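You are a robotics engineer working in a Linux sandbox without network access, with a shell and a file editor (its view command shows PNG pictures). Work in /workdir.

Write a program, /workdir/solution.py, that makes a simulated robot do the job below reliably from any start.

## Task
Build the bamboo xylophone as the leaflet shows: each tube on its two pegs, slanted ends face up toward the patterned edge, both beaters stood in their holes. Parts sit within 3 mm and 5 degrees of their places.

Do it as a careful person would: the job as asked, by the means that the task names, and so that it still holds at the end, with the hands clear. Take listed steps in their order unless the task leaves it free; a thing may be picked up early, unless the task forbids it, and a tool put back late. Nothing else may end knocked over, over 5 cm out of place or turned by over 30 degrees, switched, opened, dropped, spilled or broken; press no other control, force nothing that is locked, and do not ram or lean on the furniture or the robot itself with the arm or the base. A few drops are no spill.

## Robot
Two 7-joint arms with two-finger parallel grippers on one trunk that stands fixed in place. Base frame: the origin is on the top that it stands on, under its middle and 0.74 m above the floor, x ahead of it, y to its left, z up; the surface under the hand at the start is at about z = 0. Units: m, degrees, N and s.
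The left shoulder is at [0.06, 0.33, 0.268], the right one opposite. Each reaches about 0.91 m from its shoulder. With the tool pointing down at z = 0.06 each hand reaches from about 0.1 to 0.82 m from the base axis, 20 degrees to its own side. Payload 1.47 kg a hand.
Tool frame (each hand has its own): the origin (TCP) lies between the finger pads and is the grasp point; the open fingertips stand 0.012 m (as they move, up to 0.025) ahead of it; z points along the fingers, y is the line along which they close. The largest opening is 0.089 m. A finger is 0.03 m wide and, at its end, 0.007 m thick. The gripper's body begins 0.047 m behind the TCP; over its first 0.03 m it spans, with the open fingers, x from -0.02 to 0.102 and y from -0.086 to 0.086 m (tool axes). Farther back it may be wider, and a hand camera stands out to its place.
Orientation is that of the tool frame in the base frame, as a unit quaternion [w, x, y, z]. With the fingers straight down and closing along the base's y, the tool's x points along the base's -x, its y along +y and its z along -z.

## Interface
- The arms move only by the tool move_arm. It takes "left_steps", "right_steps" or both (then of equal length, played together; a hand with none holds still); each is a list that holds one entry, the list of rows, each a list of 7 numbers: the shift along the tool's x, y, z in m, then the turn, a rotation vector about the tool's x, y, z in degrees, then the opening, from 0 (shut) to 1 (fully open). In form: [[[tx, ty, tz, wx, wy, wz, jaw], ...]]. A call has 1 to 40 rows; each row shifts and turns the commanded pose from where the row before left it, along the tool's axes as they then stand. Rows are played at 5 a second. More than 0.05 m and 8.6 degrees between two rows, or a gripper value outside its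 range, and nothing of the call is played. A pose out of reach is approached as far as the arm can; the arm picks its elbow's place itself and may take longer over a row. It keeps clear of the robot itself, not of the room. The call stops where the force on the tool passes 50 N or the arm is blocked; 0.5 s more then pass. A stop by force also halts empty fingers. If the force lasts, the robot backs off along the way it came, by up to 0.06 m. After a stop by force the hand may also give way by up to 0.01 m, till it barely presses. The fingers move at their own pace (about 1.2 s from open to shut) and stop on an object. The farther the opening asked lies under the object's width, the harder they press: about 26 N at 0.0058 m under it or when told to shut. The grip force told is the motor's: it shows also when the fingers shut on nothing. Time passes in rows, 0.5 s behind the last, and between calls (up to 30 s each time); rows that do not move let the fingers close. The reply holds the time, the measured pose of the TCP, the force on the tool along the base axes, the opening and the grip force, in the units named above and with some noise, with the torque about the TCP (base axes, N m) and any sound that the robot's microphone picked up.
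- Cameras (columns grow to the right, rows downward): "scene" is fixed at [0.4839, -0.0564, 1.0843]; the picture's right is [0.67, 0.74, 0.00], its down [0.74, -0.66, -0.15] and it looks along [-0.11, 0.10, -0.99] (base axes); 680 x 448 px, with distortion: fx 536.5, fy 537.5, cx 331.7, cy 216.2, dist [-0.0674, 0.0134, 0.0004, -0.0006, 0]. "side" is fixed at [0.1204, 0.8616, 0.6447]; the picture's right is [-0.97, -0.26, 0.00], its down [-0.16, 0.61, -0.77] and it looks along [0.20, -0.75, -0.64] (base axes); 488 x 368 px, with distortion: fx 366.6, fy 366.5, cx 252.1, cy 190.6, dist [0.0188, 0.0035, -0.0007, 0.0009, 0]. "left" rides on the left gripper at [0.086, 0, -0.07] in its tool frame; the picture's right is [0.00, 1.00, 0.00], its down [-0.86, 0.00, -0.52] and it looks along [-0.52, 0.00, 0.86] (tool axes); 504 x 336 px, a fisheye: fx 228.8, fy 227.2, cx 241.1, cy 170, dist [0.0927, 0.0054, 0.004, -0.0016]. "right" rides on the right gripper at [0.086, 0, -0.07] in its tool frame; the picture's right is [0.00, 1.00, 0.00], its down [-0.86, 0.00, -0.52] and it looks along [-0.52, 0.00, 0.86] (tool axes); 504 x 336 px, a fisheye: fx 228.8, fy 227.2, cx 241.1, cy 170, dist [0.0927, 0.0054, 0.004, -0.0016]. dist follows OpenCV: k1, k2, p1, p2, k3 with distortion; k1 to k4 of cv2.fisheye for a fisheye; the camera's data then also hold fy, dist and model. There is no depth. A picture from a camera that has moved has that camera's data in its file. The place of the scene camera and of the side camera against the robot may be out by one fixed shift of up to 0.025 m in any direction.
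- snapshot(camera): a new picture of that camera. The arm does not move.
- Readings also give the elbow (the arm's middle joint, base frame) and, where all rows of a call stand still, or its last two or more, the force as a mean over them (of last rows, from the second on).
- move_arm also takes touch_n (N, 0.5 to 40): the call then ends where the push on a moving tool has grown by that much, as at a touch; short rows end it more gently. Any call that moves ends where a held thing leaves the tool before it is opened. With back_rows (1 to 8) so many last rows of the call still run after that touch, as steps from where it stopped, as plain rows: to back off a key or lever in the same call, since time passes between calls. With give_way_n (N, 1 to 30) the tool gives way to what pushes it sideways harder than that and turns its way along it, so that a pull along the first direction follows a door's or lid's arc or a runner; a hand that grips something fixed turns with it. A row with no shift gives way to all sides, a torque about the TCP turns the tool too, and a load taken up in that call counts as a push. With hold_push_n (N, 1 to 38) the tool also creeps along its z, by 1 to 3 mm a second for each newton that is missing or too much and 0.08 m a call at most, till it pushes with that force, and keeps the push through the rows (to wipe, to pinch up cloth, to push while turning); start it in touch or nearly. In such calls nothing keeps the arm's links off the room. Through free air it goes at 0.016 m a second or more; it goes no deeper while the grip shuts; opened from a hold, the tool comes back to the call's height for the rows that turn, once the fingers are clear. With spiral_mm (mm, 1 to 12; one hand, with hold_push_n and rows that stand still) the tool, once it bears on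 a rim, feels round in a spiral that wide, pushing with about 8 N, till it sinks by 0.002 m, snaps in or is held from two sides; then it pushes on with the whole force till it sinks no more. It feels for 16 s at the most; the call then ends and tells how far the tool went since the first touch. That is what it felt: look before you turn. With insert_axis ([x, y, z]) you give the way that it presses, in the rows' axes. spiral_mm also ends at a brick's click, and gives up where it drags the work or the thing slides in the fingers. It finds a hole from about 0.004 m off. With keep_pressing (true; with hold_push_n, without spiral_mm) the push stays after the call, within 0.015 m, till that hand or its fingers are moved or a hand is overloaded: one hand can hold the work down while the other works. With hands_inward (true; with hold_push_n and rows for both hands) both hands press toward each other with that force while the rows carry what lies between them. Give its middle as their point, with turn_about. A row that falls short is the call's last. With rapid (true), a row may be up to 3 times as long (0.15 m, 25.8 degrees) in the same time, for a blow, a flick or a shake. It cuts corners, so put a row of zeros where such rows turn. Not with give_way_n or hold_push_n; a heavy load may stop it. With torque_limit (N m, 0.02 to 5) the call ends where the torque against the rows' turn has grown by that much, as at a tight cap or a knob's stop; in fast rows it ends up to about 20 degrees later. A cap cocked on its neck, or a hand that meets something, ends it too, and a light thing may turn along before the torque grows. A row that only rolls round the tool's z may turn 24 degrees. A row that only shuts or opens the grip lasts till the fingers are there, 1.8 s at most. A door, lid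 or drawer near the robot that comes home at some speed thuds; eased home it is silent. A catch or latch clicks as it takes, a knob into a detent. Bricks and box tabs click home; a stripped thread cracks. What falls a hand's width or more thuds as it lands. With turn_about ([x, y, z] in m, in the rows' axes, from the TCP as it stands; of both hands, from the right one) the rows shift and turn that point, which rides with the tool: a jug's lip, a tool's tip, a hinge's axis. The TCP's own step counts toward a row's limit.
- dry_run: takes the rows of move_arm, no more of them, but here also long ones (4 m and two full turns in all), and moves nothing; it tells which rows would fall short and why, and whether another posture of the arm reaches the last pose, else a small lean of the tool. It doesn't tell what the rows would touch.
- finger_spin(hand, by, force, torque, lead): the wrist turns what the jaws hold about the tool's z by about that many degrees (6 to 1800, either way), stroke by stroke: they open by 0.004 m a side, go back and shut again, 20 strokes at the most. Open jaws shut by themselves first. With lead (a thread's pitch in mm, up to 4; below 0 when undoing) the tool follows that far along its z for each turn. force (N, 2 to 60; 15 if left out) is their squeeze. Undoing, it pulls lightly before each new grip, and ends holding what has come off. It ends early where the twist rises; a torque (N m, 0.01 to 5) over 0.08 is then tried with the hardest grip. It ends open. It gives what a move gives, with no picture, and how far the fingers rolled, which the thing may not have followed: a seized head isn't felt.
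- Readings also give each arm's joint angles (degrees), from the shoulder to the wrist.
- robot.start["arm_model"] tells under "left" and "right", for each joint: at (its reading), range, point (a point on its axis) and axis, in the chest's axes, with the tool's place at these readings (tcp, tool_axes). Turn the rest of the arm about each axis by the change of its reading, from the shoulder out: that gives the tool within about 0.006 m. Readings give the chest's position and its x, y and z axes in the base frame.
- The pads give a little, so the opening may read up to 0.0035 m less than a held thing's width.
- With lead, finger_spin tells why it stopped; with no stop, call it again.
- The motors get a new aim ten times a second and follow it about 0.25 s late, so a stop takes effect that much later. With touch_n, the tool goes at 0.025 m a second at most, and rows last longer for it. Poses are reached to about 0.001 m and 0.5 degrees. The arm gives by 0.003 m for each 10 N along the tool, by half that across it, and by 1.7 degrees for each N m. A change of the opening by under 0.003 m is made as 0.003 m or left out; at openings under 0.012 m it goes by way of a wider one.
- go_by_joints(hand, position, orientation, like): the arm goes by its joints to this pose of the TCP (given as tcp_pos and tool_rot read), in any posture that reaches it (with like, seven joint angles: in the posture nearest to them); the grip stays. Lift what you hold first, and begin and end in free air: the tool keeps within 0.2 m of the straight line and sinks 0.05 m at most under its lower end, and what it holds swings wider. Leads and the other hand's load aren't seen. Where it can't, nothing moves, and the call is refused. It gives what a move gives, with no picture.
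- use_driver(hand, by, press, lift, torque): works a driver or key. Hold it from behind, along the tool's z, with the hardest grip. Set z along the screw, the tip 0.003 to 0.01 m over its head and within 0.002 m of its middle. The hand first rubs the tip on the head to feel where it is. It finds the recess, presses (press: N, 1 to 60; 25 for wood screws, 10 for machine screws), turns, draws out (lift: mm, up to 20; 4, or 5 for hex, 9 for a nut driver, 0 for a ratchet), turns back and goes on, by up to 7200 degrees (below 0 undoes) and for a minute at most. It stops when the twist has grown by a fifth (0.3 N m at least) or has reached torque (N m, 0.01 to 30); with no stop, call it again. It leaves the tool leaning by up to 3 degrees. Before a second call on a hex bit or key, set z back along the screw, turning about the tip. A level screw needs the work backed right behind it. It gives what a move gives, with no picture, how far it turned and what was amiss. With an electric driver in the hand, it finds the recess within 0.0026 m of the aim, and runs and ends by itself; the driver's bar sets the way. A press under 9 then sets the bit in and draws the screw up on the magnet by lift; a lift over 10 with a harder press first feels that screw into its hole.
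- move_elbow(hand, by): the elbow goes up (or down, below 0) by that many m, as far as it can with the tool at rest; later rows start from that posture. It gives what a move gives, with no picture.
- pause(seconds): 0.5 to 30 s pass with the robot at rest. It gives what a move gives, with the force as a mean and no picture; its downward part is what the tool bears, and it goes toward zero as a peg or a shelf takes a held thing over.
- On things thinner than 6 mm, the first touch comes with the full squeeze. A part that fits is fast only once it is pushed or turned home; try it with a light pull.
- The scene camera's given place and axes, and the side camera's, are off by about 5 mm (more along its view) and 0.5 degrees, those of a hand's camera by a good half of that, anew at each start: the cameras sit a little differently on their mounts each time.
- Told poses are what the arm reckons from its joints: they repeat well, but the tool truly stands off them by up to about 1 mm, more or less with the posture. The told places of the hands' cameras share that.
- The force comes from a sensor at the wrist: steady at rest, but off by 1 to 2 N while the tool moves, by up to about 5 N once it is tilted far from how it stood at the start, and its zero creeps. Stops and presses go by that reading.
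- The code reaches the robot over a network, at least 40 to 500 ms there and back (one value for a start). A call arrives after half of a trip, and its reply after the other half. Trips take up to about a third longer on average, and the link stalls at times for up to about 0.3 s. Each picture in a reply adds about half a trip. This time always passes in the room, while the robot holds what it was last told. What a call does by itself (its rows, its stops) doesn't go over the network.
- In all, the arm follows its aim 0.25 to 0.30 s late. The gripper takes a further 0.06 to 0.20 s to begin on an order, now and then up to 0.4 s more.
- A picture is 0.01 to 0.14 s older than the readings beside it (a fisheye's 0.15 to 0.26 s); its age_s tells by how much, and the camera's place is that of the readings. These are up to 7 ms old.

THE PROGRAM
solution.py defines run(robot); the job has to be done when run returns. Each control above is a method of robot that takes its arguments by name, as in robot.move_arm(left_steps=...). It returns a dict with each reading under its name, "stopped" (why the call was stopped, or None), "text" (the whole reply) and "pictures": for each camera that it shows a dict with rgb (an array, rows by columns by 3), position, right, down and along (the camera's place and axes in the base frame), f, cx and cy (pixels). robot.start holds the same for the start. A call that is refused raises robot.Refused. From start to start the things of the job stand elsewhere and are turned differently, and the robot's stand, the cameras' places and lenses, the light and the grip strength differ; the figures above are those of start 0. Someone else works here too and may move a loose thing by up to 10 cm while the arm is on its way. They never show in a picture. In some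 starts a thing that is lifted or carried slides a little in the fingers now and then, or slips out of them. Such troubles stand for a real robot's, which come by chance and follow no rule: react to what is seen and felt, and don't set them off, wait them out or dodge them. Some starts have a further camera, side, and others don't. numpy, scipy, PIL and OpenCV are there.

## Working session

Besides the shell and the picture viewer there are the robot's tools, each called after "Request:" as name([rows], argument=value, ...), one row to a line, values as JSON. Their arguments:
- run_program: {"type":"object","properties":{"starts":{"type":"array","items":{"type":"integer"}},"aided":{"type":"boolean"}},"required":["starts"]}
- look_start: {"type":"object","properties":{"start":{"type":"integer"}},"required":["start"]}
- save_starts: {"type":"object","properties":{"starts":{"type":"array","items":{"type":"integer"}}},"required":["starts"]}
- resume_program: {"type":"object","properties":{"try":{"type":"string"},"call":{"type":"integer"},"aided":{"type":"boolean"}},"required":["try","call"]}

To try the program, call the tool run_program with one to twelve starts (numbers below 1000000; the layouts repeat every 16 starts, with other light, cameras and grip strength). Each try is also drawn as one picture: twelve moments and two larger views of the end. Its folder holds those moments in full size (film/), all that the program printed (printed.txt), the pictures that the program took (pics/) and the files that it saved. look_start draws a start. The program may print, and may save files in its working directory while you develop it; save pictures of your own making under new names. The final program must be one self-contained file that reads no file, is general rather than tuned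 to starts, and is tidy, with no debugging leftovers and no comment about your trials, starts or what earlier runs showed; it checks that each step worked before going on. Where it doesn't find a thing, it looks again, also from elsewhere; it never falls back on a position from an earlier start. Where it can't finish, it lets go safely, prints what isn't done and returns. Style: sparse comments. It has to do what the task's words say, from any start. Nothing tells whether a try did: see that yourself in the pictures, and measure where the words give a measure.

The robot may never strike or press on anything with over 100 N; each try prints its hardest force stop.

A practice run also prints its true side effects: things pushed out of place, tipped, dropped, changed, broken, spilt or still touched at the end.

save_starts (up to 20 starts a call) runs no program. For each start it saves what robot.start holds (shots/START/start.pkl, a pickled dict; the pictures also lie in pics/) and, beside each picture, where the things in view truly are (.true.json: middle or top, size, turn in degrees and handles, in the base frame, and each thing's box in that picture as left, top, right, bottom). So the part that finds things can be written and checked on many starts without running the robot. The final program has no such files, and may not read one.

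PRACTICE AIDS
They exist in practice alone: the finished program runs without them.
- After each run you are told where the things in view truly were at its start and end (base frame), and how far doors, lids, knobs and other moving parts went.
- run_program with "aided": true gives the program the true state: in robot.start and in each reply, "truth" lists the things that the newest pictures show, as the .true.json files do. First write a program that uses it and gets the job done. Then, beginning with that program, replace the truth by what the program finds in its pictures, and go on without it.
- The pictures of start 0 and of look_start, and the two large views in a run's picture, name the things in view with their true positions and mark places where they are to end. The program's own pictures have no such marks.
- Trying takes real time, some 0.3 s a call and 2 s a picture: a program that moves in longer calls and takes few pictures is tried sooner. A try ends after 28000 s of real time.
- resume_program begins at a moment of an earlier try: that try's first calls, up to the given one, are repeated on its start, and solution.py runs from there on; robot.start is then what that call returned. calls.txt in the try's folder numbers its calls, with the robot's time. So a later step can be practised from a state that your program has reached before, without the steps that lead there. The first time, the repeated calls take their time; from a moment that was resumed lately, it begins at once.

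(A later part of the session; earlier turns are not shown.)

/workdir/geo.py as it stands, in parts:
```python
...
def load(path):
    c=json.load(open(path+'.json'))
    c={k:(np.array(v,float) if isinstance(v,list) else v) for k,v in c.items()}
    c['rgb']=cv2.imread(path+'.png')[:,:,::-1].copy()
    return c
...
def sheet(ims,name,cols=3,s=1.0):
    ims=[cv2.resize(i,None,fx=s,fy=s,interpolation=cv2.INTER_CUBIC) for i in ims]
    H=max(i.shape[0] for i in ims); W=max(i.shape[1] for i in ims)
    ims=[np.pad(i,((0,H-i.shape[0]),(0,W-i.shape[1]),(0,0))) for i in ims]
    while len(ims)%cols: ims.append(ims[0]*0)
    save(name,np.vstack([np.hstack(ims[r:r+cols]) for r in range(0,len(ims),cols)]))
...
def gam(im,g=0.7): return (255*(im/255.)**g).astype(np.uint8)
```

View /workdir/v/sv4.png

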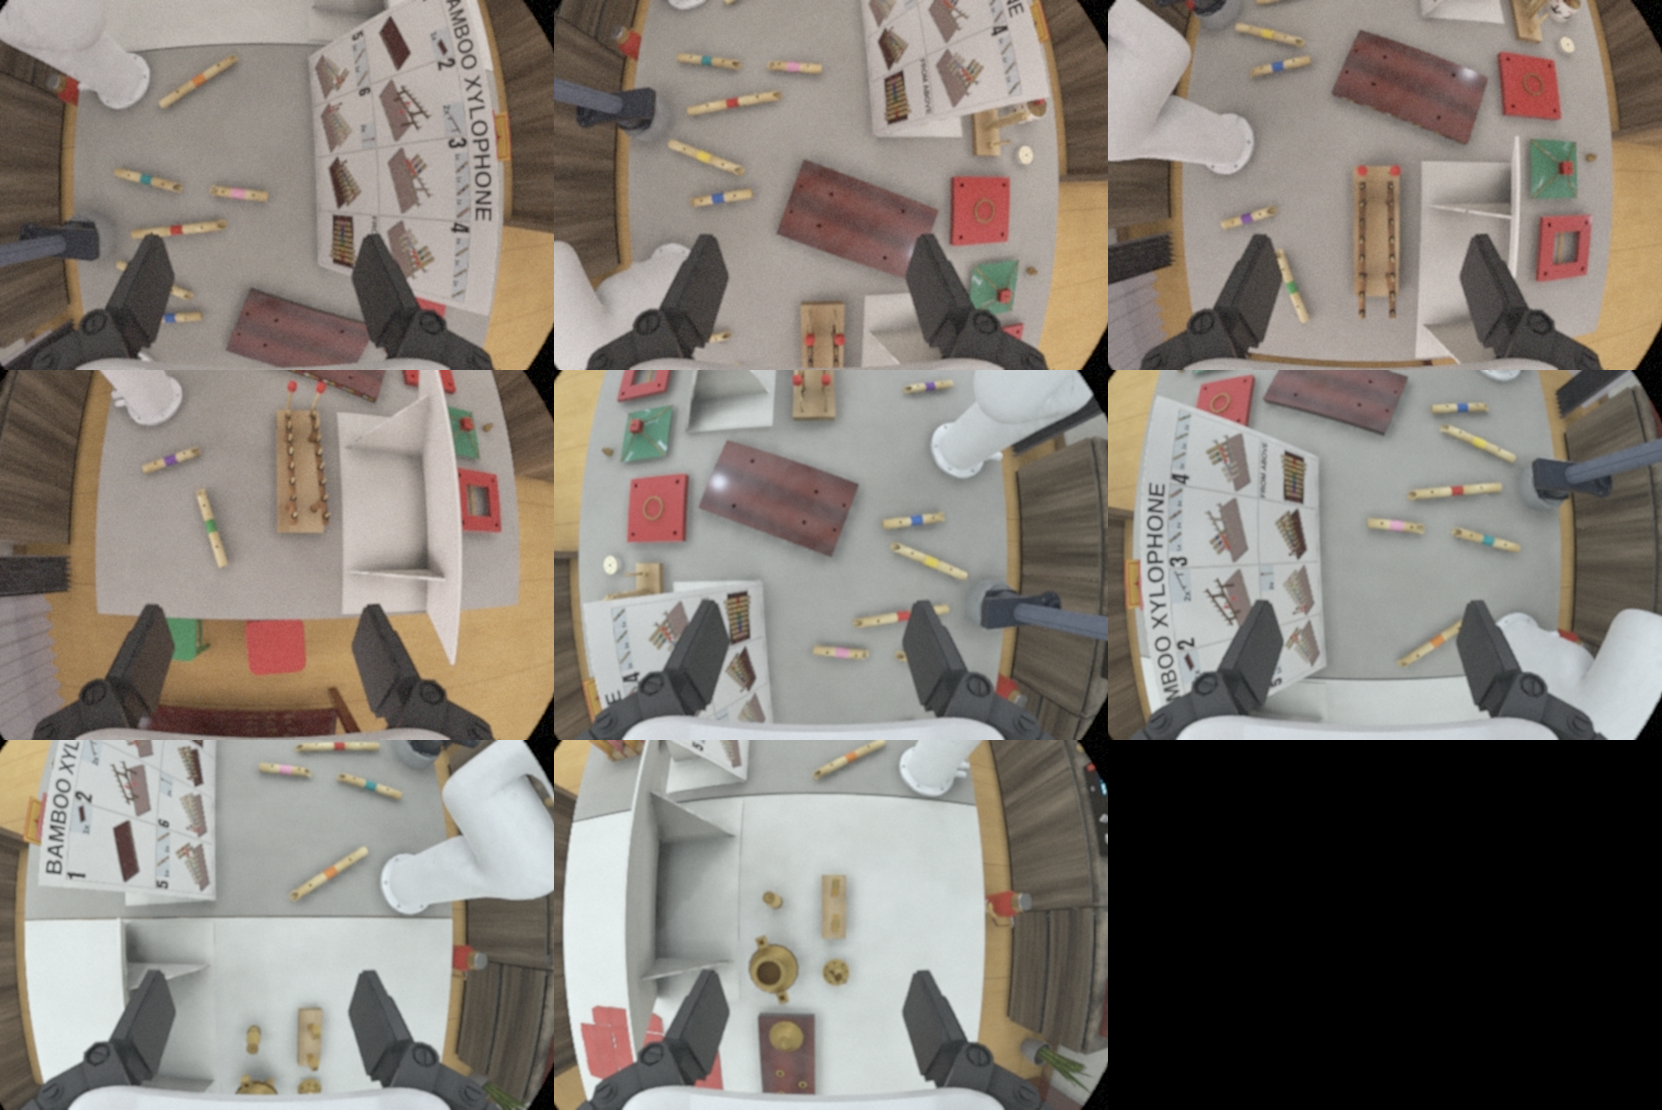

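View /workdir/v/cl5.png

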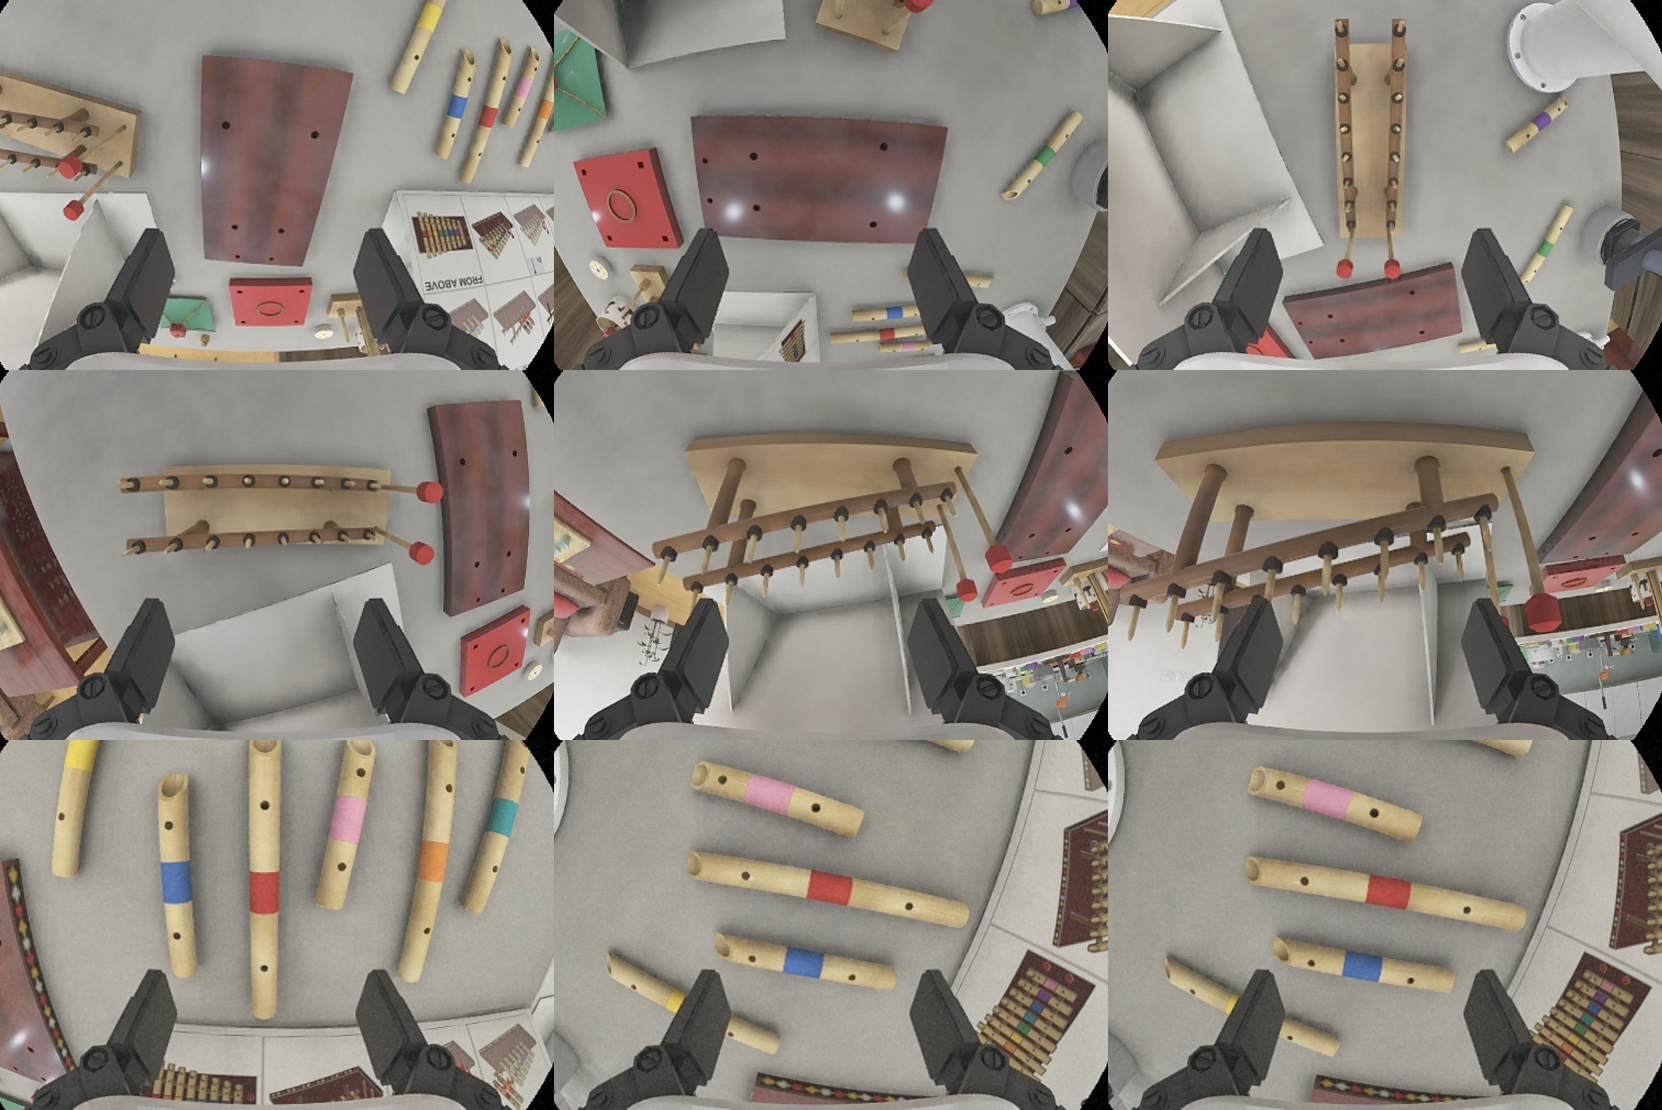

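View /workdir/start0/pics/000_scene.png

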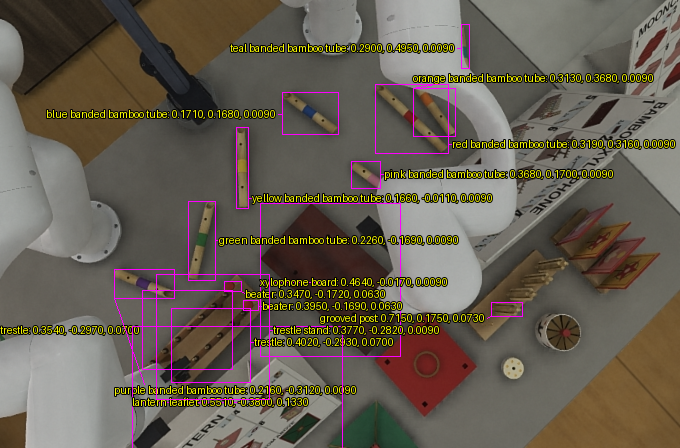

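```bash
cd /workdir; cat > sv.py <<'E'
import pickle,numpy as np
from geo import *
L=pickle.load(open('runs/003_start5/log.pkl','rb'))
ims=[L[22]['rgb'][5:115,110:310],L[20]['rgb'][15:125,120:320],L[17]['rgb'][60:170,200:400],L[13]['rgb'][70:180,120:320]]
sheet([gam(i) for i in ims],'z',cols=2,s=4)
ims=[]
for s in range(16):
    c=load(f'shots/{s}/pics/000_scene'); ims.append(cv2.resize(c['rgb'],(400,264)))
sheet(ims,'all',cols=4)
E
python3 sv.py; head -30 runs/005_start0/printed.txt | cut -c1-200
```

```text
go left [0.5443 0.0487 0.4   ] err [-0.1  0.1  0.3] [ 0.   -0.11  0.  ] [9.6, 23.6, 31.2, 60.3, -12.1, 98.9, -143.3] [0.0, 0.4, 0.3] 0.0889 None
go right [ 0.4184 -0.3321  0.4   ] err [-0.2 -0.2 -0.7] [ 0.   -0.11  0.  ] [-59.4, -32.1, 40.4, 109.1, 20.3, 96.0, 158.6] [-0.1, -0.1, 0.3] 0.0889 None
jump left [0.19 0.81 0.45] [-74.  10.  -1.  67.   0. 102.   0.] [-69.5, 10.2, -6.4, 67.4, 1.0, 102.4, -0.5] None
jump right [0.36 0.06 0.38] [ 55. -15.  -9. 117.  23.  56. -54.] [51.4, -14.5, -6.4, 117.1, 23.6, 56.8, -54.5] None
jump right [ 0.36 -0.19  0.38] [ 26. -37. -15. 131.  22.  78. -80.] [26.3, -36.7, -15.4, 130.6, 21.4, 78.4, -79.7] None
jump right [ 0.36 -0.46  0.38] [ -35.  -15.   -6.  110.   23.  105. -128.] [-35.1, -15.3, -5.4, 110.3, 22.6, 104.7, -127.9] None
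jump right [ 0.3  -0.72  0.38] [ -69.   24.    5.   61.   13.  123. -150.] [-68.8, 23.6, 4.2, 61.7, 13.0, 122.3, -150.3] None
jump right [ 0.19 -0.81  0.45] [-74.  10.  -1.  67.   0. 102.   0.] [-70.0, 9.9, -5.9, 67.8, 1.1, 102.1, -0.3] None
jump left [ 0.36 -0.06  0.38] [ 55. -15.  -9. 117.  23.  56. -54.] [53.6, -14.6, -8.3, 117.3, 23.2, 56.4, -54.2] None
jump left [0.36 0.19 0.38] [ 26. -37. -15. 131.  22.  78. -80.] [26.3, -36.7, -15.4, 130.6, 21.4, 78.2, -79.9] None
jump left [0.36 0.46 0.38] [ -35.  -15.   -6.  110.   23.  105. -128.] [-33.9, -15.5, -6.4, 110.4, 22.5, 104.4, -127.7] None
jump left [0.3  0.72 0.38] [ -69.   24.    5.   61.   13.  123. -150.] [-69.5, 23.7, 5.2, 61.4, 12.9, 122.4, -150.1] None
jump left [0.19 0.81 0.45] [-74.  10.  -1.  67.   0. 102.   0.] [-67.4, 10.5, -9.1, 66.9, 1.8, 102.7, -1.0] None
```

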